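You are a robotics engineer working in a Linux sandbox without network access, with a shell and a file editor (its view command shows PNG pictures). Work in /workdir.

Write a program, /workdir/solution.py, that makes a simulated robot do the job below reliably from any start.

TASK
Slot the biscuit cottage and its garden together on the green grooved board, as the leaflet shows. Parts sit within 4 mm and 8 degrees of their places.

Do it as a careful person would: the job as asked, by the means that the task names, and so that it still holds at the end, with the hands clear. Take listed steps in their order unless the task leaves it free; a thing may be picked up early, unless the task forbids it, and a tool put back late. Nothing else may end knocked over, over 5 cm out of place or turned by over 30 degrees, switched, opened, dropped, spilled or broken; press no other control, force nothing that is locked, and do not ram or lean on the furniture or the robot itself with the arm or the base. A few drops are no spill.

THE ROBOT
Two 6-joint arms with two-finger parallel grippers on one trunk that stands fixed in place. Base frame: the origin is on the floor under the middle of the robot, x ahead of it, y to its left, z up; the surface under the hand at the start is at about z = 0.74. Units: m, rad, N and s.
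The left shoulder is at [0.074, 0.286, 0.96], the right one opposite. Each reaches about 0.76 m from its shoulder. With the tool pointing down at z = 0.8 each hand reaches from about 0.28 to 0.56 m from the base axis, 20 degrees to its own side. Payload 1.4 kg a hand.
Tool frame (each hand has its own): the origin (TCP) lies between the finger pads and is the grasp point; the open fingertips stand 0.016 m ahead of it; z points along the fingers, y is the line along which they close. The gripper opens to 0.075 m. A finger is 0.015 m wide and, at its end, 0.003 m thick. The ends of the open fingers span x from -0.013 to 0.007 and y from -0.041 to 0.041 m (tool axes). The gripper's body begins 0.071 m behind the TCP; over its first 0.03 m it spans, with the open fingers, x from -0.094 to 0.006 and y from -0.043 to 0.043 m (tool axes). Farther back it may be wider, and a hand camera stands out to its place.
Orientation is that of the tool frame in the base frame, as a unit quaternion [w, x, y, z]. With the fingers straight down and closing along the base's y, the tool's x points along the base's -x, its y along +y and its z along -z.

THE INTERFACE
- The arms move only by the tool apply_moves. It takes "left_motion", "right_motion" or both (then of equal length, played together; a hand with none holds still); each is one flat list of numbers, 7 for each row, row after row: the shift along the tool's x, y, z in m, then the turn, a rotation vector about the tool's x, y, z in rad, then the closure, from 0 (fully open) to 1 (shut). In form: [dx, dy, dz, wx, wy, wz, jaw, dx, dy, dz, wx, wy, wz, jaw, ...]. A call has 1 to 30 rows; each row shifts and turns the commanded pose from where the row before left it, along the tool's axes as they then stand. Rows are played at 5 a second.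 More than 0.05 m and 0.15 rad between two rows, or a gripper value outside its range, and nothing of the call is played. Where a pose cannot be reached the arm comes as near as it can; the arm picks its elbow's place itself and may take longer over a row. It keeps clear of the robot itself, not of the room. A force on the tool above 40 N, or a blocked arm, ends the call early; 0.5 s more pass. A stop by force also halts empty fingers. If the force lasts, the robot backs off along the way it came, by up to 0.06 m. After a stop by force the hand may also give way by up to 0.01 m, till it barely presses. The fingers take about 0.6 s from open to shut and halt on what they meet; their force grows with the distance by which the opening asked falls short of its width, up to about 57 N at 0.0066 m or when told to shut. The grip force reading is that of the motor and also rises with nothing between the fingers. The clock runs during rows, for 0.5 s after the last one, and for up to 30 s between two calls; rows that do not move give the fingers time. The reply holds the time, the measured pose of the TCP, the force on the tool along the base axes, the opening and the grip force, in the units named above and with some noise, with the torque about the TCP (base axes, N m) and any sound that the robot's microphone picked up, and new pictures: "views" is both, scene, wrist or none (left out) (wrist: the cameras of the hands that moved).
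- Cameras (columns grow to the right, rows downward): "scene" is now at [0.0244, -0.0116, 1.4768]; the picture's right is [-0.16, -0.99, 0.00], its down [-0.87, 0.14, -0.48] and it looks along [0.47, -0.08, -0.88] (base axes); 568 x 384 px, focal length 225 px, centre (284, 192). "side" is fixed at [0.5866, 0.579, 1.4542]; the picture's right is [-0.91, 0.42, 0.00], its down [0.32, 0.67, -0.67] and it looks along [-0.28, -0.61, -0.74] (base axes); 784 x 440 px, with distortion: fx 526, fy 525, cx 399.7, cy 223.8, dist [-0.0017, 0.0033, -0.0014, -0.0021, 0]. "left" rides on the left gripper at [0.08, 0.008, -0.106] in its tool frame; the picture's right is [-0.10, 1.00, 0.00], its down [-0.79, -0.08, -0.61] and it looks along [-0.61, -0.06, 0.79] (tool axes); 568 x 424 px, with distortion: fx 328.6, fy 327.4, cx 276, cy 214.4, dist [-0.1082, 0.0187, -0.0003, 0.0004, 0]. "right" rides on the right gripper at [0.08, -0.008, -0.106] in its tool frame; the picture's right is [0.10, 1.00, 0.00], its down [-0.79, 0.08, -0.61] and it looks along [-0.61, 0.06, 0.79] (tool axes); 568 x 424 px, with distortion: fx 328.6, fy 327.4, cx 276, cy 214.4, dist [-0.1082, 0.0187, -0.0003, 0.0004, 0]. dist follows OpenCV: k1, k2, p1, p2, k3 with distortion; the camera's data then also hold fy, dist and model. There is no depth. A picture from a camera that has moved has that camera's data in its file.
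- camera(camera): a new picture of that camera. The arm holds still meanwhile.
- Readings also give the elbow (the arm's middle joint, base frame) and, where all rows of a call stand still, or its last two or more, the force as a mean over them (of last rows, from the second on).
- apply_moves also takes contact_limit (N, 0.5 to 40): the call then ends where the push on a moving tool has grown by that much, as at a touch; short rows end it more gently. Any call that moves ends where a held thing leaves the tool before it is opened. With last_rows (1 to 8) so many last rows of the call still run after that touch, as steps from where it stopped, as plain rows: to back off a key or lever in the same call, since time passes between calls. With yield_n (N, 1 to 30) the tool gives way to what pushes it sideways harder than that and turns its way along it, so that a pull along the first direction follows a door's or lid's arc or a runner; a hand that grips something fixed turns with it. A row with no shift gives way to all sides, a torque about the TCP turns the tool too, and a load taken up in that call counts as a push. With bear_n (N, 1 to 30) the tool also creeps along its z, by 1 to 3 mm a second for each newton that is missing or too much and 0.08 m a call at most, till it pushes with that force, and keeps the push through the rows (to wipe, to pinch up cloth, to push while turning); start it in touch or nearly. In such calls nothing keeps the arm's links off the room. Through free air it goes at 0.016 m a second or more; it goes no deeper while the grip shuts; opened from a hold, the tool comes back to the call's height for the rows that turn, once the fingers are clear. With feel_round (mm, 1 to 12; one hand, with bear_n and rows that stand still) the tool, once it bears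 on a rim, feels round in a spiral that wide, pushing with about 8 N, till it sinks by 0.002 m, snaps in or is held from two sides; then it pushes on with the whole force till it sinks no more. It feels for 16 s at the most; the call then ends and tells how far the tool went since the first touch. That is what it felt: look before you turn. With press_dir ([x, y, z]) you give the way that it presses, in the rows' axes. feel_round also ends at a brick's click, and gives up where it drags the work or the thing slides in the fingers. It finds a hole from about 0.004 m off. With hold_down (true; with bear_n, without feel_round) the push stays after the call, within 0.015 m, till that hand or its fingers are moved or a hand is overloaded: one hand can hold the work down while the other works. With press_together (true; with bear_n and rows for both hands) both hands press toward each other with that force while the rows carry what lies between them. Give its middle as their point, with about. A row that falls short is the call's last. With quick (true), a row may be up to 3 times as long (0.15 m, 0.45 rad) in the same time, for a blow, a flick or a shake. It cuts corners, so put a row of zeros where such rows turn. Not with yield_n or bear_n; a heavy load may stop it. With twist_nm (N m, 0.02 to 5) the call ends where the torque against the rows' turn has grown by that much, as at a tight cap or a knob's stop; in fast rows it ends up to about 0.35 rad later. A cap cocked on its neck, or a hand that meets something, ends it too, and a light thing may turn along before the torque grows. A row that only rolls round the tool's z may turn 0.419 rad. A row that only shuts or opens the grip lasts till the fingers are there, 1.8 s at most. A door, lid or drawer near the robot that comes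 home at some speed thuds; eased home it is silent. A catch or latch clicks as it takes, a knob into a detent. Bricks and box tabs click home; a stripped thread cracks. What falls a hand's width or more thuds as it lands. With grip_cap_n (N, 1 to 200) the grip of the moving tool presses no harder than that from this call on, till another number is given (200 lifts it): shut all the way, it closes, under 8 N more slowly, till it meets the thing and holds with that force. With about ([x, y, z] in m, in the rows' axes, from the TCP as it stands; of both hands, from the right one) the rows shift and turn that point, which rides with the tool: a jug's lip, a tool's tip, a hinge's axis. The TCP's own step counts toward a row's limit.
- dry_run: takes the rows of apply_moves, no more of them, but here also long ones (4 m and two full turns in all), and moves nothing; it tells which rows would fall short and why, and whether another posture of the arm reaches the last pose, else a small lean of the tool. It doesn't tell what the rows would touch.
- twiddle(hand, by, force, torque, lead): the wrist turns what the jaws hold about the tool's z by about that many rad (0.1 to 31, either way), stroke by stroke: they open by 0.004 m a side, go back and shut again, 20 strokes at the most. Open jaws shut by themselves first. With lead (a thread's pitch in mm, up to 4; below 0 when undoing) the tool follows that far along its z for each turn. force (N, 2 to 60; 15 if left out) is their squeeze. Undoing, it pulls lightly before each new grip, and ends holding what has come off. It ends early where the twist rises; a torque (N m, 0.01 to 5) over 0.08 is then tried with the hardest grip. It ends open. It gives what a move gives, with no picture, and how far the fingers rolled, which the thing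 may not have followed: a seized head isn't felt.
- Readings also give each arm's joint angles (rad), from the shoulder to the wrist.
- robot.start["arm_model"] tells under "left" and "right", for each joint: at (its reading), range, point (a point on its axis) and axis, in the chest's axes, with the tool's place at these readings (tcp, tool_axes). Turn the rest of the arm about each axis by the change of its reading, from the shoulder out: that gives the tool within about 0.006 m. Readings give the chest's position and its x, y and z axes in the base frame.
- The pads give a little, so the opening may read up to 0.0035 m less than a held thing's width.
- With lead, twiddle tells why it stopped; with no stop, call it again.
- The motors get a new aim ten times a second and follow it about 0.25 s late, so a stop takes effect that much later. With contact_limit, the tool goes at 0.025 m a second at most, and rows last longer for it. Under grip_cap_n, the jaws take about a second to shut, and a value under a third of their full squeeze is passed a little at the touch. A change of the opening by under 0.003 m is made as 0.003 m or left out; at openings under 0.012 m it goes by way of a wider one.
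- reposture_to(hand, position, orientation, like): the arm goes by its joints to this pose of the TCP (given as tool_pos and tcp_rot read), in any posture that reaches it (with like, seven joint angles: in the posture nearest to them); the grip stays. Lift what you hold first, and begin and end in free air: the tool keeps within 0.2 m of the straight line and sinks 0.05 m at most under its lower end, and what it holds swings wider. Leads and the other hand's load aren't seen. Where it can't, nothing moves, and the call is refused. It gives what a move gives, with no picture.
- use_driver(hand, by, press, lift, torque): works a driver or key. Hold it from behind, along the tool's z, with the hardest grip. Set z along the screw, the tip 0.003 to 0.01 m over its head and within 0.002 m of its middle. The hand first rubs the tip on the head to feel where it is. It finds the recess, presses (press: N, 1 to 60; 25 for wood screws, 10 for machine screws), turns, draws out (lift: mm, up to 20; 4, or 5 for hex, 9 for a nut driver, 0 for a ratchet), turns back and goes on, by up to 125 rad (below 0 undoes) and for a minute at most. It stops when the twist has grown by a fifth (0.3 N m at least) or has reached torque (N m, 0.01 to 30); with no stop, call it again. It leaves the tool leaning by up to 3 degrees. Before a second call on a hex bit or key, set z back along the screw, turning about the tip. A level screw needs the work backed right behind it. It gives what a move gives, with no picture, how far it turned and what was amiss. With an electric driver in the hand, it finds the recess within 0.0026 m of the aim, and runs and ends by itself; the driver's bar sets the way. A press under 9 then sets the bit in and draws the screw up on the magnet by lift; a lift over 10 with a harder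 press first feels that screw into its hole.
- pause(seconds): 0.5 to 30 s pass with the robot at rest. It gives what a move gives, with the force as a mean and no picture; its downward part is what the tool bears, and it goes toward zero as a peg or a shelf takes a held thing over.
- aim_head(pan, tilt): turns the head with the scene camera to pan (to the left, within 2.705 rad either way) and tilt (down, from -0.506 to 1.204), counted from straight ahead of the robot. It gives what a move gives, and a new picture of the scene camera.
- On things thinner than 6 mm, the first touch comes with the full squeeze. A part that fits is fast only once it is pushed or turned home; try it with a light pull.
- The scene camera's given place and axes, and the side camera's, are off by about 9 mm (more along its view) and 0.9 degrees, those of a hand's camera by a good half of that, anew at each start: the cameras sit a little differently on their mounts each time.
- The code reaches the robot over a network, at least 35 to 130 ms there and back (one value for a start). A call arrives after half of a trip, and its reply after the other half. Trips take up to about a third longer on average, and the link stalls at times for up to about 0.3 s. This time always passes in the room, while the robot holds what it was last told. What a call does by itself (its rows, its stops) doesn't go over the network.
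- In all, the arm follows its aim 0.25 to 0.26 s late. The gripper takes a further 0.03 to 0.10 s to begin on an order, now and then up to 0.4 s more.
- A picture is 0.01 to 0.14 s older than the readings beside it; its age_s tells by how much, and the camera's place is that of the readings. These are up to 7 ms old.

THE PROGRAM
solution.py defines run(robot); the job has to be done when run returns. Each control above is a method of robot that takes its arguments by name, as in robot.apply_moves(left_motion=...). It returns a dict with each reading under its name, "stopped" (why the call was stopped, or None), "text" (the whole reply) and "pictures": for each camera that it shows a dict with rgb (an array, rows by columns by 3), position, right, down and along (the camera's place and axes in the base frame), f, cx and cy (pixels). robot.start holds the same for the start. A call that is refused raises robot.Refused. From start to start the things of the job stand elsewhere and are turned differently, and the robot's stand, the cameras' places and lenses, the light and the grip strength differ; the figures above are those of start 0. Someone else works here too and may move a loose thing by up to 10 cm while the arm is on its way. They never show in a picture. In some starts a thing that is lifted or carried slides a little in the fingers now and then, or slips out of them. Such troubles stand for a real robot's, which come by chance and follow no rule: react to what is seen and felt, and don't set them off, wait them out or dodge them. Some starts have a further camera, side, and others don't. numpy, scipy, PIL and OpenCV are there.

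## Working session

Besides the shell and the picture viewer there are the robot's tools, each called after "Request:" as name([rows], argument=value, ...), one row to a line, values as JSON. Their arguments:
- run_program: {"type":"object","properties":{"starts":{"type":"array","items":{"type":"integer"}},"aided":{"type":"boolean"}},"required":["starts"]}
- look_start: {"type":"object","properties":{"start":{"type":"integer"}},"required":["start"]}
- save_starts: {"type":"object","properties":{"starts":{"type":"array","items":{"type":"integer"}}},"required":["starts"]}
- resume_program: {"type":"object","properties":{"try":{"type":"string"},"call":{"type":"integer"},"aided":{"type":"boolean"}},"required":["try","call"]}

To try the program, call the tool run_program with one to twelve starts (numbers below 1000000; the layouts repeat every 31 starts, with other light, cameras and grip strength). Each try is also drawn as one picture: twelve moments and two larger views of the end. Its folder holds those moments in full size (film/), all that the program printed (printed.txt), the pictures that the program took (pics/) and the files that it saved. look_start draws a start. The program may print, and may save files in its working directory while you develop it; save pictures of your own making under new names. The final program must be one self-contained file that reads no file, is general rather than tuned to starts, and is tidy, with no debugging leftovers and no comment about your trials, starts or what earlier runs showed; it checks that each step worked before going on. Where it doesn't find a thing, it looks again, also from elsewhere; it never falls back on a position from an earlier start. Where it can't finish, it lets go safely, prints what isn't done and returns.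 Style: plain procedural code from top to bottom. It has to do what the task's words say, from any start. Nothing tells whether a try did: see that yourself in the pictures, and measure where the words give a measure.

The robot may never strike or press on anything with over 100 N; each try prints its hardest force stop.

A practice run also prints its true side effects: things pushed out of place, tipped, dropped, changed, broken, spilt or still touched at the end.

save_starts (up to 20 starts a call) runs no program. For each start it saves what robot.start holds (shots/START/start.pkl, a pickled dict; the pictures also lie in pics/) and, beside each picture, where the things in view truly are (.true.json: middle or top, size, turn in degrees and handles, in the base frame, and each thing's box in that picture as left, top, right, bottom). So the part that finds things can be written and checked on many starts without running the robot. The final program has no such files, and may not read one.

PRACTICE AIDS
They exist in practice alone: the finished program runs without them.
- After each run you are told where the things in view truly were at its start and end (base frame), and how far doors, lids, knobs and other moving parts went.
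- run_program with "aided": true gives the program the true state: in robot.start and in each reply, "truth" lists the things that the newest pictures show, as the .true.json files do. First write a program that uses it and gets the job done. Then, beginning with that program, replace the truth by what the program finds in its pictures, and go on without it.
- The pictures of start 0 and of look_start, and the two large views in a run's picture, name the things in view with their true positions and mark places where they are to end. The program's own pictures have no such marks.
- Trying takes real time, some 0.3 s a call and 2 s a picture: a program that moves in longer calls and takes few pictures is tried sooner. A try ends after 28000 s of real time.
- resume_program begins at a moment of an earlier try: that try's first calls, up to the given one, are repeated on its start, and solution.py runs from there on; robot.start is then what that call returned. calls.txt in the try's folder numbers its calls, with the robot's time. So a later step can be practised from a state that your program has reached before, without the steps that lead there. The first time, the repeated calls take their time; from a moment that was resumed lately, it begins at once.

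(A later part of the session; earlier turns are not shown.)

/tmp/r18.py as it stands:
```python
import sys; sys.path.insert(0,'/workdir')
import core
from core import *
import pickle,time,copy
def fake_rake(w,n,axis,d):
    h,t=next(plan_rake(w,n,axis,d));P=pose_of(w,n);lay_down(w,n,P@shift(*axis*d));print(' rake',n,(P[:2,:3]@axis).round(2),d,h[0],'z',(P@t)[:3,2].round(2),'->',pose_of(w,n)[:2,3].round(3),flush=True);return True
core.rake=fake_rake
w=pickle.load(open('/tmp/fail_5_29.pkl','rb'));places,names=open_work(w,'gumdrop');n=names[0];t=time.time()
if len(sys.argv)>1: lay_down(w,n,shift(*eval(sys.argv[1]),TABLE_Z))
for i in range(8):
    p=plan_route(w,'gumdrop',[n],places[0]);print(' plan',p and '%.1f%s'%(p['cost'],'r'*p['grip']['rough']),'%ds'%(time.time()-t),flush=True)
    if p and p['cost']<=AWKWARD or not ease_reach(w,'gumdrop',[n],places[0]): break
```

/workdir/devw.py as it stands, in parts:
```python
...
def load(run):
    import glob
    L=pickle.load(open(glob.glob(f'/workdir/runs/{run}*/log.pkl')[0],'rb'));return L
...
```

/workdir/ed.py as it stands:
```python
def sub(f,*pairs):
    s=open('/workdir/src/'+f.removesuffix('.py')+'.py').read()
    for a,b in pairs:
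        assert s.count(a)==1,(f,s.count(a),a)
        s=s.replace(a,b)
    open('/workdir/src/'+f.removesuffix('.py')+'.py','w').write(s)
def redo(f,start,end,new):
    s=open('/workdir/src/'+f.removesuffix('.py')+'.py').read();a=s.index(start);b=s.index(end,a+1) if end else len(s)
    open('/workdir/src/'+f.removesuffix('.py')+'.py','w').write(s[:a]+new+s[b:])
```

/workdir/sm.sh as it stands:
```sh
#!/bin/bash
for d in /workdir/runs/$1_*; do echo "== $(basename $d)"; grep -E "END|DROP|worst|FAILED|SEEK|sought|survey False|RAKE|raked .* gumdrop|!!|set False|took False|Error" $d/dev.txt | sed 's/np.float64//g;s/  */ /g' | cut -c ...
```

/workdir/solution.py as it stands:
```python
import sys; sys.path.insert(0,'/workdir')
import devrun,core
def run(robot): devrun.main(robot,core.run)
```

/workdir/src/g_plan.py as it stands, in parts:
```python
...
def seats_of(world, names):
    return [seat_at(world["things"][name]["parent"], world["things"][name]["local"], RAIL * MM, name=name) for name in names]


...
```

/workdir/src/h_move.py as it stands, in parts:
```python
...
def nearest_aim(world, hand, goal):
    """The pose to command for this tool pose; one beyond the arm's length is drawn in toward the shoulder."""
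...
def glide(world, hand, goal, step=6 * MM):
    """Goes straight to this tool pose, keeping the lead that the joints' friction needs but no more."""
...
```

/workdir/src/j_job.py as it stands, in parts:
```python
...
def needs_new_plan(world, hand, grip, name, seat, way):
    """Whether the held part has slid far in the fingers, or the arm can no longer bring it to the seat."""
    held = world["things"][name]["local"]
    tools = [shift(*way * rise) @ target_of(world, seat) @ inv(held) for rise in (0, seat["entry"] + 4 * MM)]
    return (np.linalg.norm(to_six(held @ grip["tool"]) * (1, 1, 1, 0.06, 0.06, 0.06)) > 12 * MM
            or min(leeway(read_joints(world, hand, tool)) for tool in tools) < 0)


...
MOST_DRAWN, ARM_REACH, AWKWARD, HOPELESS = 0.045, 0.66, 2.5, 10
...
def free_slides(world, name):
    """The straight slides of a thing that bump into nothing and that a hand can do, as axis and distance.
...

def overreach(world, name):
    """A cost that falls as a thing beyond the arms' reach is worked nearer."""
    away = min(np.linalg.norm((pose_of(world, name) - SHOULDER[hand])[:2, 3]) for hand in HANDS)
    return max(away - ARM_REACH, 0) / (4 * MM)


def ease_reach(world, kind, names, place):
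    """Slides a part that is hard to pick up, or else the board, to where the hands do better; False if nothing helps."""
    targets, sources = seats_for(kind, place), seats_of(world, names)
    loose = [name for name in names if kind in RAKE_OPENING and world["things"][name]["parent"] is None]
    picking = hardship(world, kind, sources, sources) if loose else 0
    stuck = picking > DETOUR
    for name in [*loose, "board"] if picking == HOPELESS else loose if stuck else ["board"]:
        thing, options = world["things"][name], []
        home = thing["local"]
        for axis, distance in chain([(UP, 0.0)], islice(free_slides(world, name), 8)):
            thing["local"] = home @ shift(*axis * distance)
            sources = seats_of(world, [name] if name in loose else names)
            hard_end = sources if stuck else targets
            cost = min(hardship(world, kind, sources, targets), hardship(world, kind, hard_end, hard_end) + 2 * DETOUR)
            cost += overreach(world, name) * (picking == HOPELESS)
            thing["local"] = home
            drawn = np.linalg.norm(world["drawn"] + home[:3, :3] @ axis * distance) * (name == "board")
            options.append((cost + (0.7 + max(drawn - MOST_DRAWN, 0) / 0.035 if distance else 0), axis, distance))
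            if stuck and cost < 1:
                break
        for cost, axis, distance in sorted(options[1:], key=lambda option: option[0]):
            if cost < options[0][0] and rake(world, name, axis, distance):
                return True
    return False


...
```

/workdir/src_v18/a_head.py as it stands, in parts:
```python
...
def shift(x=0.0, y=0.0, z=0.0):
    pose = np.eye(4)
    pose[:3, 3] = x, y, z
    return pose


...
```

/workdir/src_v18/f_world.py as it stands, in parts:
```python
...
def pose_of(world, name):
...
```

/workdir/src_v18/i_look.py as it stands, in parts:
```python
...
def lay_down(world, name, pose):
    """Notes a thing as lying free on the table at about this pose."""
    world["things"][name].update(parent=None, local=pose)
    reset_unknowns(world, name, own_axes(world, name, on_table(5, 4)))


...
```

```bash
cd /workdir; python3 - <<'E'
from ed import sub
sub('j_job',
('''    """A cost that falls as a thing beyond the arms' reach is worked nearer."""
    away = min(np.linalg.norm((pose_of(world, name) - SHOULDER[hand])[:2, 3]) for hand in HANDS)
    return max(away - ARM_REACH, 0) / (4 * MM)
''','''    """A cost that falls as a thing beyond the arms' reach is worked nearer, in a zigzag straight ahead of a shoulder."""
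    away = min(np.linalg.norm((pose_of(world, name) - SHOULDER[hand] @ shift(x=0.24))[:2, 3]) for hand in HANDS)
    return max(away - 0.42, 0) / (2 * MM)
'''),
('MOST_DRAWN, ARM_REACH, AWKWARD, HOPELESS = 0.045, 0.66, 2.5, 10','MOST_DRAWN, AWKWARD, HOPELESS = 0.045, 2.5, 10'))
E
export OMP_NUM_THREADS=1 OPENBLAS_NUM_THREADS=1; (timeout 560 python3 /tmp/r18.py > /tmp/o1.txt &  timeout 560 python3 /tmp/r18.py "(0.772,-0.33)" > /tmp/o2.txt; wait); cat /tmp/o1.txt; echo; cat /tmp/o2.txt
```

```text
 plan None 10s
 rake gumdrop 1 [-0.17  0.98] 0.04 r z [ 0.85  0.15 -0.5 ] -> [ 0.758 -0.226]
 plan None 61s
 rake gumdrop 1 [-0.26  0.97] 0.04 r z [ 0.85  0.41 -0.34] -> [ 0.748 -0.187]
 plan None 109s

 plan None 10s
 rake gumdrop 1 [-0.17 -0.98] 0.04 r z [ 0.88 -0.33 -0.34] -> [ 0.765 -0.369]
 plan None 63s
 rake gumdrop 1 [-0.26 -0.97] 0.04 r z [ 0.85 -0.41 -0.34] -> [ 0.755 -0.408]
 plan None 163s
```

```bash
cd /workdir; cat > /tmp/r17.py <<'E'
import sys,pickle,glob,time; sys.path.insert(0,'/workdir')
from core import *
w=pickle.load(open('/tmp/fail_5_29.pkl','rb'))
n='gumdrop 1';lay_down(w,n,shift(*eval(sys.argv[1]),TABLE_Z));home=w['things'][n]['local'].copy();t=time.time()
print('over',round(overreach(w,n),1))
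for a,d in islice(free_slides(w,n),14):
    w['things'][n]['local']=home@shift(*a*d);s=seats_of(w,[n])
    print(np.round(home[:2,:3]@a,2),d,round(overreach(w,n),1),end=' | ');w['things'][n]['local']=home
print('%ds'%(time.time()-t))
E
export OMP_NUM_THREADS=1 OPENBLAS_NUM_THREADS=1; (python3 /tmp/r17.py "(0.758,-0.226)" > /tmp/o1.txt & python3 /tmp/r17.py "(0.748,-0.187)" > /tmp/o2.txt; wait); cat /tmp/o1.txt /tmp/o2.txt
```

```text
over 22.0
[-0.26  0.97] 0.04 20.8 | [-0.17  0.98] 0.04 22.5 | [-0.09  1.  ] 0.04 24.3 | [0. 1.] 0.04 26.0 | [-0.26  0.97] 0.07 21.1 | [0.09 1.  ] 0.04 27.7 | [0.17 0.98] 0.04 29.3 | [-0.17  0.98] 0.07 24.1 | [0.26 0.97] 0.04 30.9 | [0.34 0.94] 0.04 32.4 | [-0.09  1.  ] 0.07 27.1 | [0.42 0.91] 0.04 33.8 | [0.5  0.87] 0.04 35.1 | [0. 1.] 0.07 30.1 | 39s
over 21.0
[ 0.77 -0.64] 0.04 33.3 | [0.82 0.57] 0.04 39.8 | [ 0.82 -0.57] 0.04 34.6 | [ 0.87 -0.5 ] 0.04 35.8 | [ 0.91 -0.42] 0.04 36.8 | 113s
```

```bash
cd /workdir; python3 - <<'E'
import re
s=open('src/j_job.py').read()
a=s.index('def overreach');b=s.index('def ease_reach')
s=s[:a]+s[b:]
s=s.replace('            cost += overreach(world, name) * (picking == HOPELESS)\n','')
open('src/j_job.py','w').write(s)
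E
diff -r src_v17 src | grep '^[<>]' | cut -c1-140; cp -r src src_v19
cp sol_dev.py solution.py
```

```text
> def read_joints(world, hand, tool):
>     """What the joints read when the tool truly stands at this pose."""
>     return joints_for(shoulder_of(world, hand), tool) - joint_bias(world, hand)
> 
> 
<     """The cost of a tool pose near the arm's limits; infinite beyond them."""
<     joints = joints_for(shoulder_of(world, hand), tool) - joint_bias(world, hand)
>     """The cost of a tool pose near the arm's limits; infinite beyond them.
> 
>     An almost straight elbow leaves nothing in reserve for corrections."""
>     joints = read_joints(world, hand, tool)
<     return 6 * max(0.0, 0.16 - spare) + 2 * max(0.0, 1.0 - joints[2]) if spare > 0.04 else np.inf
>     stretch = 2 * max(0.0, 1.0 - joints[2]) + 10 * max(0.0, 0.68 - joints[2])
>     return 6 * max(0.0, 0.16 - spare) + stretch if spare > 0.04 else np.inf
<     """Free spots on the table where a part can be put down just as it hangs, with the fingertips clear of the table."""
>     """Free spots on the table where a part can be put down just as it hangs, with the hand clear of the table."""
<     tips = skin_of(arm_now(world, world["things"][name]["parent"])[:2])[:, 2].min()
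<     tilt = inv(rest) @ shift(z=max(skin[:, 2].min() - tips + 2 * MM, 0)) @ rest
>     lowest = skin_of(arm_now(world, world["things"][name]["parent"])[:4])[:, 2].min()
>     tilt = inv(rest) @ shift(z=max(skin[:, 2].min() - lowest + 2 * MM, 0)) @ rest
> def nearest_aim(world, hand, goal):
>     """The pose to command for this tool pose; one beyond the arm's length is drawn in toward the shoulder."""
>     inward = unit((shoulder_of(world, hand) - goal)[:3, 3] * (1, 1, 0))
>     for back in np.arange(0, 0.1, MM):
>         joints = read_joints(world, hand, shift(*inward * back) @ goal)
>         if joints[2] > JOINT_LOW[2]:
>             break
>     return links_at(SHOULDER[hand], np.clip(joints, JOINT_LOW, JOINT_HIGH))[-1]
> 
> 
<     joints = np.clip(joints_for(shoulder_of(world, hand), goal) - joint_bias(world, hand), JOINT_LOW, JOINT_HIGH)
<     return play(world, hand, [links_at(SHOULDER[hand], joints)[-1] @ from_six(lead)], step)
>     return play(world, hand, [nearest_aim(world, hand, goal) @ from_six(lead)], step)
> def needs_new_plan(world, hand, grip, name, seat, way):
>     """Whether the held part has slid far in the fingers, or the arm can no longer bring it to the seat."""
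>     held = world["things"][name]["local"]
>     tools = [shift(*way * rise) @ target_of(world, seat) @ inv(held) for rise in (0, seat["entry"] + 4 * MM)]
>     return (np.linalg.norm(to_six(held @ grip["tool"]) * (1, 1, 1, 0.06, 0.06, 0.06)) > 12 * MM
>             or min(leeway(read_joints(world, hand, tool)) for tool in tools) < 0)
> 
> 
<         if np.linalg.norm(to_six(world["things"][name]["local"] @ grip["tool"]) * (1, 1, 1, 0.06, 0.06, 0.06)) > 12 * MM:
>         if needs_new_plan(world, hand, grip, name, seat, way):
> RAKE_LEANS = {"board": range(-30, 31, 15), "roof": range(-30, 31, 15), "gumdrop": range(-50, 51, 10)}
> RAKE_TILTS = {"board": (-30, 0, 30), "roof": (0,), "gumdrop": range(-70, 71, 5)}
<     for lean, tilt, heading in product(np.arange(-50, 51, 10) if ball else np.arange(-30, 31, 15),
<                                        np.arange(-70, 71, 5) if ball else [0], (0, 90, 180, 270)):
>     for lean, tilt, heading in product(RAKE_LEANS[kind], RAKE_TILTS[kind], (0, 90, 180, 270)):
<                 yield shift(*behind - front) @ tool, cost + abs(point @ across) / 0.02
>                 yield shift(*behind - front) @ tool, cost + abs(point @ across) / 0.02 + abs(tilt) / 10
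<     world["drawn"] += moved * (name == "board")
<     return still_there(world, hand, name) or seek(world, name)
>     found = still_there(world, hand, name) or seek(world, name)
>     world["drawn"] += (pose_of(world, name) - pose)[:3, 3] * (name == "board")
>     return found
<             too_far = name == "board" and np.linalg.norm(world["drawn"] + home[:3, :3] @ axis * distance) > MOST_DRAWN
<             options.append((cost + (0.7 + too_far if distance else 0), axis, distance))
>             drawn = np.linalg.norm(world["drawn"] + home[:3, :3] @ axis * distance) * (name == "board")
>             options.append((cost + (0.7 + max(drawn - MOST_DRAWN, 0) / 0.035 if distance else 0), axis, distance))
```

Request:
run_program(starts=[266,305,226,297,246,227,273,267], aided=false)

```text
start 266: the program ran to its end; ended at 1319 s after 735 calls; force stops 0; side effects: none; picture: runs/081_start266/film.png
truly, at the start (base frame, m): grooved board middle [0.521, 0.039, 0.747], turned 4.0 degrees; wall biscuit middle [0.589, 0.27, 0.778], turned -92.0 degrees; wall biscuit middle [0.547, 0.272, 0.778], turned -92.0 degrees; gable biscuit middle [0.673, 0.268, 0.807], turned -92.0 degrees; gable biscuit middle [0.631, 0.269, 0.807], turned -92.0 degrees; cleft tree biscuit middle [0.62, -0.353, 0.784], turned -94.0 degrees; pointed tree biscuit middle [0.672, -0.265, 0.793], turned -94.0 degrees; frog biscuit middle [0.627, -0.261, 0.775], turned -94.0 degrees; toadstool biscuit middle [0.575, -0.35, 0.772], turned -94.0 degrees; fence biscuit middle [0.53, -0.346, 0.767], turned -94.0 degrees; fence biscuit middle [0.537, -0.254, 0.767], turned -94.0 degrees; fence biscuit middle [0.485, -0.343, 0.767], turned -94.0 degrees; fence biscuit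 middle [0.492, -0.251, 0.767], turned -94.0 degrees; gate biscuit middle [0.582, -0.258, 0.771], turned -94.0 degrees; roof biscuit middle [0.46, 0.281, 0.744], turned -81.0 degrees; roof biscuit middle [0.371, 0.241, 0.744], turned -97.0 degrees
truly, at the end (base frame, m): grooved board middle [0.519, 0.043, 0.747], turned 9.0 degrees; wall biscuit middle [0.505, 0.076, 0.775], turned -81.0 degrees; wall biscuit middle [0.434, 0.065, 0.775], turned -81.0 degrees; gable biscuit middle [0.464, 0.105, 0.804], turned -171.0 degrees; gable biscuit middle [0.474, 0.036, 0.804], turned -171.0 degrees; cleft tree biscuit middle [0.592, 0.11, 0.781], turned 9.0 degrees; pointed tree biscuit middle [0.592, 0.109, 0.79], turned -81.0 degrees; frog biscuit middle [0.585, 0.017, 0.772], turned 9.0 degrees; toadstool biscuit middle [0.443, -0.022, 0.769], turned 9.0 degrees; fence biscuit middle [0.656, 0.022, 0.764], turned -81.0 degrees; fence biscuit middle [0.604, -0.038, 0.764], turned 9.0 degrees; fence biscuit middle [0.394, -0.016, 0.764], turned 99.0 degrees; fence biscuit middle [0.461, -0.059, 0.764], turned 9.0 degrees; gate biscuit middle [0.532, -0.048, 0.768], turned 9.0 degrees; roof biscuit middle [0.431, 0.065, 0.824], turned 99.0 degrees; roof biscuit middle [0.507, 0.075, 0.824], turned -81.0 degrees

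start 305: the program ran to its end; ended at 1463 s after 731 calls; force stops 0; side effects: none; picture: runs/081_start305/film.png
truly, at the start (base frame, m): grooved board middle [0.408, 0.004, 0.747], turned -163.0 degrees; wall biscuit middle [0.492, 0.274, 0.778], turned -79.0 degrees; wall biscuit middle [0.451, 0.266, 0.778], turned -79.0 degrees; gable biscuit middle [0.574, 0.29, 0.807], turned -79.0 degrees; gable biscuit middle [0.533, 0.282, 0.807], turned -79.0 degrees; cleft tree biscuit middle [0.519, -0.347, 0.784], turned -90.0 degrees; pointed tree biscuit middle [0.563, -0.255, 0.793], turned -90.0 degrees; frog biscuit middle [0.518, -0.255, 0.775], turned -90.0 degrees; toadstool biscuit middle [0.474, -0.347, 0.772], turned -90.0 degrees; fence biscuit middle [0.429, -0.347, 0.767], turned -90.0 degrees; fence biscuit middle [0.428, -0.255, 0.767], turned -90.0 degrees; fence biscuit middle [0.384, -0.348, 0.767], turned -90.0 degrees; fence biscuit middle [0.383, -0.256, 0.767], turned -90.0 degrees; gate biscuit middle [0.473, -0.255, 0.771], turned -90.0 degrees; roof biscuit middle [0.365, 0.245, 0.744], turned -93.0 degrees; roof biscuit middle [0.286, 0.233, 0.744], turned -91.0 degrees
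truly, at the end (base frame, m): grooved board middle [0.384, -0.01, 0.747], turned -165.0 degrees; wall biscuit middle [0.402, -0.042, 0.775], turned -75.0 degrees; wall biscuit middle [0.472, -0.023, 0.775], turned -75.0 degrees; gable biscuit middle [0.446, -0.067, 0.804], turned -165.0 degrees; gable biscuit middle [0.428, 0.001, 0.804], turned -165.0 degrees; cleft tree biscuit middle [0.319, -0.084, 0.781], turned -165.0 degrees; pointed tree biscuit middle [0.319, -0.083, 0.79], turned -75.0 degrees; frog biscuit middle [0.316, 0.008, 0.772], turned 15.0 degrees; toadstool biscuit middle [0.453, 0.063, 0.769], turned 15.0 degrees; fence biscuit middle [0.246, -0.005, 0.764], turned -75.0 degrees; fence biscuit middle [0.43, 0.097, 0.764], turned 15.0 degrees; fence biscuit middle [0.502, 0.062, 0.764], turned -75.0 degrees; fence biscuit middle [0.291, 0.061, 0.764], turned 15.0 degrees; gate biscuit middle [0.361, 0.079, 0.768], turned 15.0 degrees; roof biscuit middle [0.4, -0.043, 0.824], turned 105.0 degrees; roof biscuit middle [0.474, -0.024, 0.824], turned -75.0 degrees

start 226: the program ran to its end; ended at 1223 s after 639 calls; force stops 0; side effects: none; picture: runs/081_start226/film.png
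truly, at the start (base frame, m): grooved board middle [0.454, 0.017, 0.747], turned 7.0 degrees; wall biscuit middle [0.543, 0.256, 0.778], turned -100.0 degrees; wall biscuit middle [0.502, 0.264, 0.778], turned -100.0 degrees; gable biscuit middle [0.626, 0.241, 0.807], turned -100.0 degrees; gable biscuit middle [0.585, 0.248, 0.807], turned -100.0 degrees; cleft tree biscuit middle [0.57, -0.34, 0.784], turned -77.0 degrees; pointed tree biscuit middle [0.594, -0.24, 0.793], turned -77.0 degrees; frog biscuit middle [0.55, -0.25, 0.775], turned -77.0 degrees; toadstool biscuit middle [0.526, -0.349, 0.772], turned -77.0 degrees; fence biscuit middle [0.482, -0.359, 0.767], turned -77.0 degrees; fence biscuit middle [0.462, -0.269, 0.767], turned -77.0 degrees; fence biscuit middle [0.438, -0.369, 0.767], turned -77.0 degrees; fence biscuit middle [0.418, -0.279, 0.767], turned -77.0 degrees; gate biscuit middle [0.506, -0.26, 0.771], turned -77.0 degrees; roof biscuit middle [0.421, 0.218, 0.744], turned -95.0 degrees; roof biscuit middle [0.318, 0.258, 0.744], turned -77.0 degrees
truly, at the end (base frame, m): grooved board middle [0.433, 0.021, 0.747], turned 9.0 degrees; wall biscuit middle [0.419, 0.054, 0.775], turned -81.0 degrees; wall biscuit middle [0.347, 0.043, 0.775], turned -81.0 degrees; gable biscuit middle [0.378, 0.083, 0.804], turned -171.0 degrees; gable biscuit middle [0.388, 0.014, 0.804], turned -171.0 degrees; cleft tree biscuit middle [0.506, 0.088, 0.781], turned 9.0 degrees; pointed tree biscuit middle [0.506, 0.087, 0.79], turned -81.0 degrees; frog biscuit middle [0.499, -0.004, 0.772], turned 9.0 degrees; toadstool biscuit middle [0.357, -0.044, 0.769], turned 9.0 degrees; fence biscuit middle [0.375, -0.081, 0.764], turned 8.0 degrees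; fence biscuit middle [0.308, -0.038, 0.764], turned 99.0 degrees; fence biscuit middle [0.517, -0.059, 0.764], turned -171.0 degrees; fence biscuit middle [0.569, 0.002, 0.764], turned -81.0 degrees; gate biscuit middle [0.447, -0.07, 0.768], turned -171.0 degrees; roof biscuit middle [0.421, 0.054, 0.824], turned -81.0 degrees; roof biscuit middle [0.346, 0.042, 0.824], turned 99.0 degrees

start 297: the program ran to its end; ended at 1286 s after 715 calls; force stops 0; side effects: none; picture: runs/081_start297/film.png
truly, at the start (base frame, m): grooved board middle [0.521, 0.039, 0.747], turned 4.0 degrees; wall biscuit middle [0.589, 0.27, 0.778], turned -92.0 degrees; wall biscuit middle [0.547, 0.272, 0.778], turned -92.0 degrees; gable biscuit middle [0.673, 0.268, 0.807], turned -92.0 degrees; gable biscuit middle [0.631, 0.269, 0.807], turned -92.0 degrees; cleft tree biscuit middle [0.62, -0.353, 0.784], turned -94.0 degrees; pointed tree biscuit middle [0.672, -0.265, 0.793], turned -94.0 degrees; frog biscuit middle [0.627, -0.261, 0.775], turned -94.0 degrees; toadstool biscuit middle [0.575, -0.35, 0.772], turned -94.0 degrees; fence biscuit middle [0.53, -0.346, 0.767], turned -94.0 degrees; fence biscuit middle [0.537, -0.254, 0.767], turned -94.0 degrees; fence biscuit middle [0.485, -0.343, 0.767], turned -94.0 degrees; fence biscuit middle [0.492, -0.251, 0.767], turned -94.0 degrees; gate biscuit middle [0.582, -0.258, 0.771], turned -94.0 degrees; roof biscuit middle [0.46, 0.281, 0.744], turned -81.0 degrees; roof biscuit middle [0.371, 0.241, 0.744], turned -97.0 degrees
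truly, at the end (base frame, m): grooved board middle [0.499, 0.047, 0.747], turned 10.0 degrees; wall biscuit middle [0.484, 0.08, 0.775], turned -80.0 degrees; wall biscuit middle [0.413, 0.067, 0.775], turned -80.0 degrees; gable biscuit middle [0.442, 0.108, 0.804], turned -170.0 degrees; gable biscuit middle [0.454, 0.039, 0.804], turned -170.0 degrees; cleft tree biscuit middle [0.571, 0.115, 0.781], turned 9.0 degrees; pointed tree biscuit middle [0.571, 0.115, 0.79], turned -81.0 degrees; frog biscuit middle [0.566, 0.022, 0.772], turned 9.0 degrees; toadstool biscuit middle [0.424, -0.02, 0.769], turned 9.0 degrees; fence biscuit middle [0.375, -0.015, 0.764], turned 100.0 degrees; fence biscuit middle [0.443, -0.056, 0.764], turned 9.0 degrees; fence biscuit middle [0.585, -0.032, 0.764], turned 10.0 degrees; fence biscuit middle [0.636, 0.03, 0.764], turned -80.0 degrees; gate biscuit middle [0.514, -0.044, 0.768], turned 9.0 degrees; roof biscuit middle [0.411, 0.067, 0.824], turned 100.0 degrees; roof biscuit middle [0.486, 0.079, 0.824], turned -80.0 degrees

start 246: the program ran to its end; ended at 1200 s after 679 calls; force stops 0; side effects: none; picture: runs/081_start246/film.png
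truly, at the start (base frame, m): grooved board middle [0.489, -0.004, 0.747], turned -89.0 degrees; wall biscuit middle [0.523, 0.281, 0.778], turned -92.0 degrees; wall biscuit middle [0.481, 0.283, 0.778], turned -92.0 degrees; gable biscuit middle [0.607, 0.279, 0.807], turned -92.0 degrees; gable biscuit middle [0.565, 0.28, 0.807], turned -92.0 degrees; cleft tree biscuit middle [0.571, -0.318, 0.784], turned -89.0 degrees; pointed tree biscuit middle [0.613, -0.225, 0.793], turned -89.0 degrees; frog biscuit middle [0.568, -0.226, 0.775], turned -89.0 degrees; toadstool biscuit middle [0.526, -0.319, 0.772], turned -89.0 degrees; fence biscuit middle [0.481, -0.32, 0.767], turned -89.0 degrees; fence biscuit middle [0.478, -0.228, 0.767], turned -89.0 degrees; fence biscuit middle [0.436, -0.321, 0.767], turned -89.0 degrees; fence biscuit middle [0.433, -0.229, 0.767], turned -89.0 degrees; gate biscuit middle [0.523, -0.227, 0.771], turned -89.0 degrees; roof biscuit middle [0.412, 0.262, 0.744], turned -87.0 degrees; roof biscuit middle [0.321, 0.136, 0.744], turned -79.0 degrees
truly, at the end (base frame, m): grooved board middle [0.489, -0.004, 0.747], turned -89.0 degrees; wall biscuit middle [0.523, 0.078, 0.775], turned -179.0 degrees; wall biscuit middle [0.524, 0.006, 0.775], turned -179.0 degrees; gable biscuit middle [0.488, 0.041, 0.804], turned -89.0 degrees; gable biscuit middle [0.559, 0.042, 0.804], turned -89.0 degrees; cleft tree biscuit middle [0.545, -0.085, 0.781], turned -89.0 degrees; pointed tree biscuit middle [0.544, -0.085, 0.79], turned 0.0 degrees; frog biscuit middle [0.455, -0.067, 0.772], turned -89.0 degrees; toadstool biscuit middle [0.435, 0.081, 0.769], turned -89.0 degrees; fence biscuit middle [0.447, 0.128, 0.764], turned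 1.0 degrees; fence biscuit middle [0.398, -0.077, 0.764], turned -89.0 degrees; fence biscuit middle [0.451, -0.136, 0.764], turned -179.0 degrees; fence biscuit middle [0.396, 0.066, 0.764], turned -89.0 degrees; gate biscuit middle [0.397, -0.006, 0.768], turned -89.0 degrees; roof biscuit middle [0.523, 0.079, 0.824], turned -179.0 degrees; roof biscuit middle [0.524, 0.003, 0.824], turned -179.0 degrees

start 227: the program ran to its end; ended at 1225 s after 686 calls; force stops 0; side effects: none; picture: runs/081_start227/film.png
truly, at the start (base frame, m): grooved board middle [0.494, -0.01, 0.747], turned -84.0 degrees; wall biscuit middle [0.554, 0.233, 0.778], turned -88.0 degrees; wall biscuit middle [0.512, 0.231, 0.778], turned -88.0 degrees; gable biscuit middle [0.638, 0.235, 0.807], turned -88.0 degrees; gable biscuit middle [0.596, 0.234, 0.807], turned -88.0 degrees; cleft tree biscuit middle [0.465, -0.343, 0.784], turned -95.0 degrees; pointed tree biscuit middle [0.518, -0.256, 0.793], turned -95.0 degrees; frog biscuit middle [0.473, -0.252, 0.775], turned -95.0 degrees; toadstool biscuit middle [0.42, -0.339, 0.772], turned -95.0 degrees; fence biscuit middle [0.375, -0.335, 0.767], turned -95.0 degrees; fence biscuit middle [0.384, -0.243, 0.767], turned -95.0 degrees; fence biscuit middle [0.33, -0.331, 0.767], turned -95.0 degrees; fence biscuit middle [0.339, -0.239, 0.767], turned -95.0 degrees; gate biscuit middle [0.429, -0.248, 0.771], turned -95.0 degrees; roof biscuit middle [0.42, 0.29, 0.744], turned -113.0 degrees; roof biscuit middle [0.322, 0.192, 0.744], turned -90.0 degrees
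truly, at the end (base frame, m): grooved board middle [0.458, -0.018, 0.747], turned -85.0 degrees; wall biscuit middle [0.486, 0.066, 0.775], turned -175.0 degrees; wall biscuit middle [0.492, -0.006, 0.775], turned -175.0 degrees; gable biscuit middle [0.454, 0.027, 0.804], turned -85.0 degrees; gable biscuit middle [0.524, 0.033, 0.804], turned -85.0 degrees; cleft tree biscuit middle [0.52, -0.094, 0.781], turned -85.0 degrees; pointed tree biscuit middle [0.52, -0.094, 0.79], turned 5.0 degrees; frog biscuit middle [0.429, -0.083, 0.772], turned -85.0 degrees; toadstool biscuit middle [0.397, 0.062, 0.769], turned -85.0 degrees; fence biscuit middle [0.406, 0.11, 0.764], turned 5.0 degrees; fence biscuit middle [0.43, -0.153, 0.764], turned 5.0 degrees; fence biscuit middle [0.373, -0.097, 0.764], turned -85.0 degrees; fence biscuit middle [0.36, 0.045, 0.764], turned -84.0 degrees; gate biscuit middle [0.366, -0.026, 0.768], turned -85.0 degrees; roof biscuit middle [0.486, 0.068, 0.824], turned 5.0 degrees; roof biscuit middle [0.493, -0.008, 0.824], turned -175.0 degrees

start 273: the program ran to its end; ended at 1391 s after 744 calls; force stops 0; side effects: none; picture: runs/081_start273/film.png
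truly, at the start (base frame, m): grooved board middle [0.437, -0.092, 0.747], turned 178.0 degrees; wall biscuit middle [0.544, 0.163, 0.778], turned -98.0 degrees; wall biscuit middle [0.503, 0.168, 0.778], turned -98.0 degrees; gable biscuit middle [0.628, 0.152, 0.807], turned -98.0 degrees; gable biscuit middle [0.586, 0.157, 0.807], turned -98.0 degrees; cleft tree biscuit middle [0.577, -0.371, 0.784], turned -86.0 degrees; pointed tree biscuit middle [0.616, -0.277, 0.793], turned -86.0 degrees; frog biscuit middle [0.571, -0.279, 0.775], turned -86.0 degrees; toadstool biscuit middle [0.532, -0.374, 0.772], turned -86.0 degrees; fence biscuit middle [0.487, -0.377, 0.767], turned -86.0 degrees; fence biscuit middle [0.481, -0.285, 0.767], turned -86.0 degrees; fence biscuit middle [0.442, -0.38, 0.767], turned -86.0 degrees; fence biscuit middle [0.436, -0.288, 0.767], turned -86.0 degrees; gate biscuit middle [0.526, -0.282, 0.771], turned -86.0 degrees; roof biscuit middle [0.407, 0.155, 0.744], turned -85.0 degrees; roof biscuit middle [0.319, 0.158, 0.744], turned -87.0 degrees
truly, at the end (base frame, m): grooved board middle [0.414, -0.093, 0.747], turned 176.0 degrees; wall biscuit middle [0.42, -0.129, 0.775], turned -94.0 degrees; wall biscuit middle [0.492, -0.134, 0.775], turned -94.0 degrees; gable biscuit middle [0.453, -0.167, 0.804], turned 176.0 degrees; gable biscuit middle [0.458, -0.097, 0.804], turned 176.0 degrees; cleft tree biscuit middle [0.328, -0.141, 0.781], turned -4.0 degrees; pointed tree biscuit middle [0.328, -0.141, 0.79], turned -94.0 degrees; frog biscuit middle [0.355, -0.054, 0.772], turned -4.0 degrees; toadstool biscuit middle [0.502, -0.047, 0.769], turned -4.0 degrees; fence biscuit middle [0.549, -0.064, 0.764],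 turned -94.0 degrees; fence biscuit middle [0.286, -0.044, 0.764], turned -95.0 degrees; fence biscuit middle [0.349, 0.004, 0.764], turned -4.0 degrees; fence biscuit middle [0.492, -0.007, 0.764], turned -4.0 degrees; gate biscuit middle [0.421, -0.001, 0.768], turned -4.0 degrees; roof biscuit middle [0.418, -0.128, 0.824], turned -94.0 degrees; roof biscuit middle [0.493, -0.135, 0.824], turned -94.0 degrees

start 267: the program ran to its end; ended at 1363 s after 719 calls; force stops 0; side effects: none; picture: runs/081_start267/film.png
truly, at the start (base frame, m): grooved board middle [0.423, -0.048, 0.747], turned 171.0 degrees; wall biscuit middle [0.486, 0.206, 0.778], turned -99.0 degrees; wall biscuit middle [0.444, 0.212, 0.778], turned -99.0 degrees; gable biscuit middle [0.569, 0.193, 0.807], turned -99.0 degrees; gable biscuit middle [0.527, 0.199, 0.807], turned -99.0 degrees; cleft tree biscuit middle [0.466, -0.364, 0.784], turned -83.0 degrees; pointed tree biscuit middle [0.5, -0.267, 0.793], turned -83.0 degrees; frog biscuit middle [0.455, -0.272, 0.775], turned -83.0 degrees; toadstool biscuit middle [0.421, -0.369, 0.772], turned -83.0 degrees; fence biscuit middle [0.377, -0.374, 0.767], turned -83.0 degrees; fence biscuit middle [0.366, -0.283, 0.767], turned -83.0 degrees; fence biscuit middle [0.332, -0.38, 0.767], turned -83.0 degrees; fence biscuit middle [0.321, -0.288, 0.767], turned -83.0 degrees; gate biscuit middle [0.411, -0.278, 0.771], turned -83.0 degrees; roof biscuit middle [0.365, 0.255, 0.744], turned -88.0 degrees; roof biscuit middle [0.265, 0.23, 0.744], turned -88.0 degrees
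truly, at the end (base frame, m): grooved board middle [0.388, -0.043, 0.747], turned 172.0 degrees; wall biscuit middle [0.392, -0.079, 0.775], turned -98.0 degrees; wall biscuit middle [0.463, -0.089, 0.775], turned -98.0 degrees; gable biscuit middle [0.423, -0.119, 0.804], turned 172.0 degrees; gable biscuit middle [0.433, -0.049, 0.804], turned 172.0 degrees; cleft tree biscuit middle [0.3, -0.086, 0.781], turned -7.0 degrees; pointed tree biscuit middle [0.3, -0.086, 0.79], turned -97.0 degrees; frog biscuit middle [0.331, 0.0, 0.772], turned -8.0 degrees; toadstool biscuit middle [0.478, -0.001, 0.769], turned -7.0 degrees; fence biscuit middle [0.328, 0.058, 0.764], turned -8.0 degrees; fence biscuit middle [0.471, 0.039, 0.764], turned -8.0 degrees; fence biscuit middle [0.262, 0.014, 0.764], turned 82.0 degrees; fence biscuit middle [0.524, -0.02, 0.764], turned -98.0 degrees; gate biscuit middle [0.4, 0.048, 0.768], turned -8.0 degrees; roof biscuit middle [0.465, -0.089, 0.824], turned -98.0 degrees; roof biscuit middle [0.39, -0.079, 0.825], turned -98.0 degrees
```

```bash
cd /workdir && ./sm.sh 081 | cut -c1-220 | tail -60
```

```text
== 081_start226
1057 RAKE board [456.3 10.5 740. ] [0.1 0.2 6.8] way [-0.99 -0.12] 80.0 call 469
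1459 RAKE board [381.2 3.8 740.3] [0. 0.2 4.2] way [1. 0.07] 55.1 call 610
1542 END t 1222.7 cpu 227 open {}
1542 worst (((0.7217588540869904), (0.5154760017252756)), 'pointed tree 9')
== 081_start227
 360 RAKE board [496.8 -2.9 740. ] [ -0. 0. -83.5] way [-0.99 -0.11] 40.0 call 147
1486 END t 1225.0 cpu 181 open {}
1486 worst (((1.4507699913019854), (0.7342304979660705)), 'gumdrop 2')
== 081_start246
 977 RAKE gumdrop 2 [ 753.4 -278.9 740. ] [ 0. -0. 0.] way [-0.34 0.94] 70.0 call 463
1012 raked True gumdrop 2 [ 726.6 -209.9 740. ] [ 0. -0. -0.]
1486 END t 1199.9 cpu 201 open {}
1486 worst (((1.0323298991463614), (0.8887766167581093)), 'gable 3')
== 081_start266
 167 RAKE board [516.3 28.8 740. ] [0. 0. 3.1] way [-1. -0.05] 80.0 call 38
1219 RAKE board [461.3 21.7 740. ] [0.2 0.3 4.1] way [-1. -0.07] 80.0 call 553
1594 RAKE board [394. 13.7 740.4] [0.2 0.3 3.4] way [1. 0.06] 70.0 call 695
1642 RAKE board [458.9 23.6 740.1] [0.2 0.3 6. ] way [0.99 0.11] 56.5 call 709
1726 END t 1318.7 cpu 249 open {}
1726 worst (((0.8055178500281999), (0.40896901825777965)), 'gumdrop 2')
== 081_start267
 598 RAKE board [434.4 -46.1 740. ] [ 0. -0. 171.6] way [-0.99 0.15] 40.0 call 248
1657 END t 1363.4 cpu 188 open {}
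1657 worst (((0.9166109718942188), (1.0788520182547632)), 'fence 2')
== 081_start273
 593 RAKE board [456.9 -86.2 740. ] [ 0. 0. 178.7] way [-1. 0.02] 80.0 call 273
1643 RAKE board [381.3 -83.2 740.1] [ 0.4 -0.2 179.4] way [ 1. -0.01] 54.2 call 714
1739 END t 1391.3 cpu 232 open {}
1739 worst (((0.9550842441622402), (0.44003062700698775)), 'gumdrop 1')
== 081_start297
 167 RAKE board [521.5 35.2 740. ] [0. 0. 4.1] way [-1. -0.07] 80.0 call 38
1554 RAKE board [449.6 27.6 740. ] [0.1 0.3 4.7] way [1. 0.08] 52.3 call 691
1631 END t 1286.0 cpu 223 open {}
1631 worst (((1.002792922164602), (0.35420652434545863)), 'pointed tree 9')
== 081_start305
 558 RAKE board [414.7 11.2 740. ] [ -0. -0. -162.5] way [-0.95 -0.3 ] 40.0 call 255
 609 !! call 282 apply_moves None ['right hand out of reach, approached as far as the arm can: row 18 (row 18: the arm would meet 
1189 RAKE gumdrop 2 [ 476.7 -423.2 740. ] [-0. -0. 0.] way [-1. 0.] 200.0 call 438
1234 raked True gumdrop 2 [ 275.3 -420.8 740. ] [-0. -0. -0.]
1791 RAKE board [379.4 0.8 740. ] [ -0.2 0.1 -161.1] way [-0.95 -0.32] 40.0 call 626
2006 RAKE board [344.5 -15. 740.1] [ -0.2 0.1 -160.2] way [0.94 0.34] 53.6 call 709
2071 END t 1463.2 cpu 475 open {}
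2071 worst (((1.159002787259706), (0.9929168582202269)), 'roof 2')
```

```bash
cd /workdir && cat mk.sh && cat sm.sh && wc -l src/*.py && diff -r src src_v19 | head
```

```text
#!/bin/bash
# builds the self-contained solution.py
python3 - <<'PY'
import glob
parts=[open(f).read().strip('\n') for f in sorted(glob.glob('/workdir/src/*.py'))]
open('/workdir/solution.py','w').write('\n\n\n'.join(parts)+'\n')
PY
python3 -m pyflakes /workdir/solution.py 2>/dev/null; python3 -c "import ast;ast.parse(open('/workdir/solution.py').read())" && wc /workdir/solution.py
#!/bin/bash
for d in /workdir/runs/$1_*; do echo "== $(basename $d)"; grep -E "END|DROP|worst|FAILED|SEEK|sought|survey False|RAKE|raked .* gumdrop|!!|set False|took False|Error" $d/dev.txt | sed 's/np.float64//g;s/  */ /g' | cut -c1-130 | head -${2:-14}; done
    60 src/a_head.py
   152 src/b_solids.py
    73 src/c_shapes.py
    84 src/d_arm.py
   173 src/e_vision.py
   204 src/f_world.py
   382 src/g_plan.py
   233 src/h_move.py
   370 src/i_look.py
   443 src/j_job.py
    93 src/k_run.py
  2267 total
```

```bash
cd /workdir && ./mk.sh && cp solution.py final_v19.py && grep -n -i -E "open\(|truth|pickle|import " solution.py | head -20 && grep -n "print(" solution.py
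```

```text
  2273  15050 115667 /workdir/solution.py
2:from contextlib import suppress
3:from functools import cache
4:from itertools import chain, islice, product
6:import cv2
7:import numpy as np
8:from scipy.spatial import ConvexHull, cKDTree
9:from scipy.spatial.transform import Rotation
2255:        print("Not done: the board or some of the kit was not found.")
2270:            print("The robot refused a call:", refusal)
2273:            print(f"Not done: {len(open_work(world, kind)[0])} x {kind} not in place.")
```

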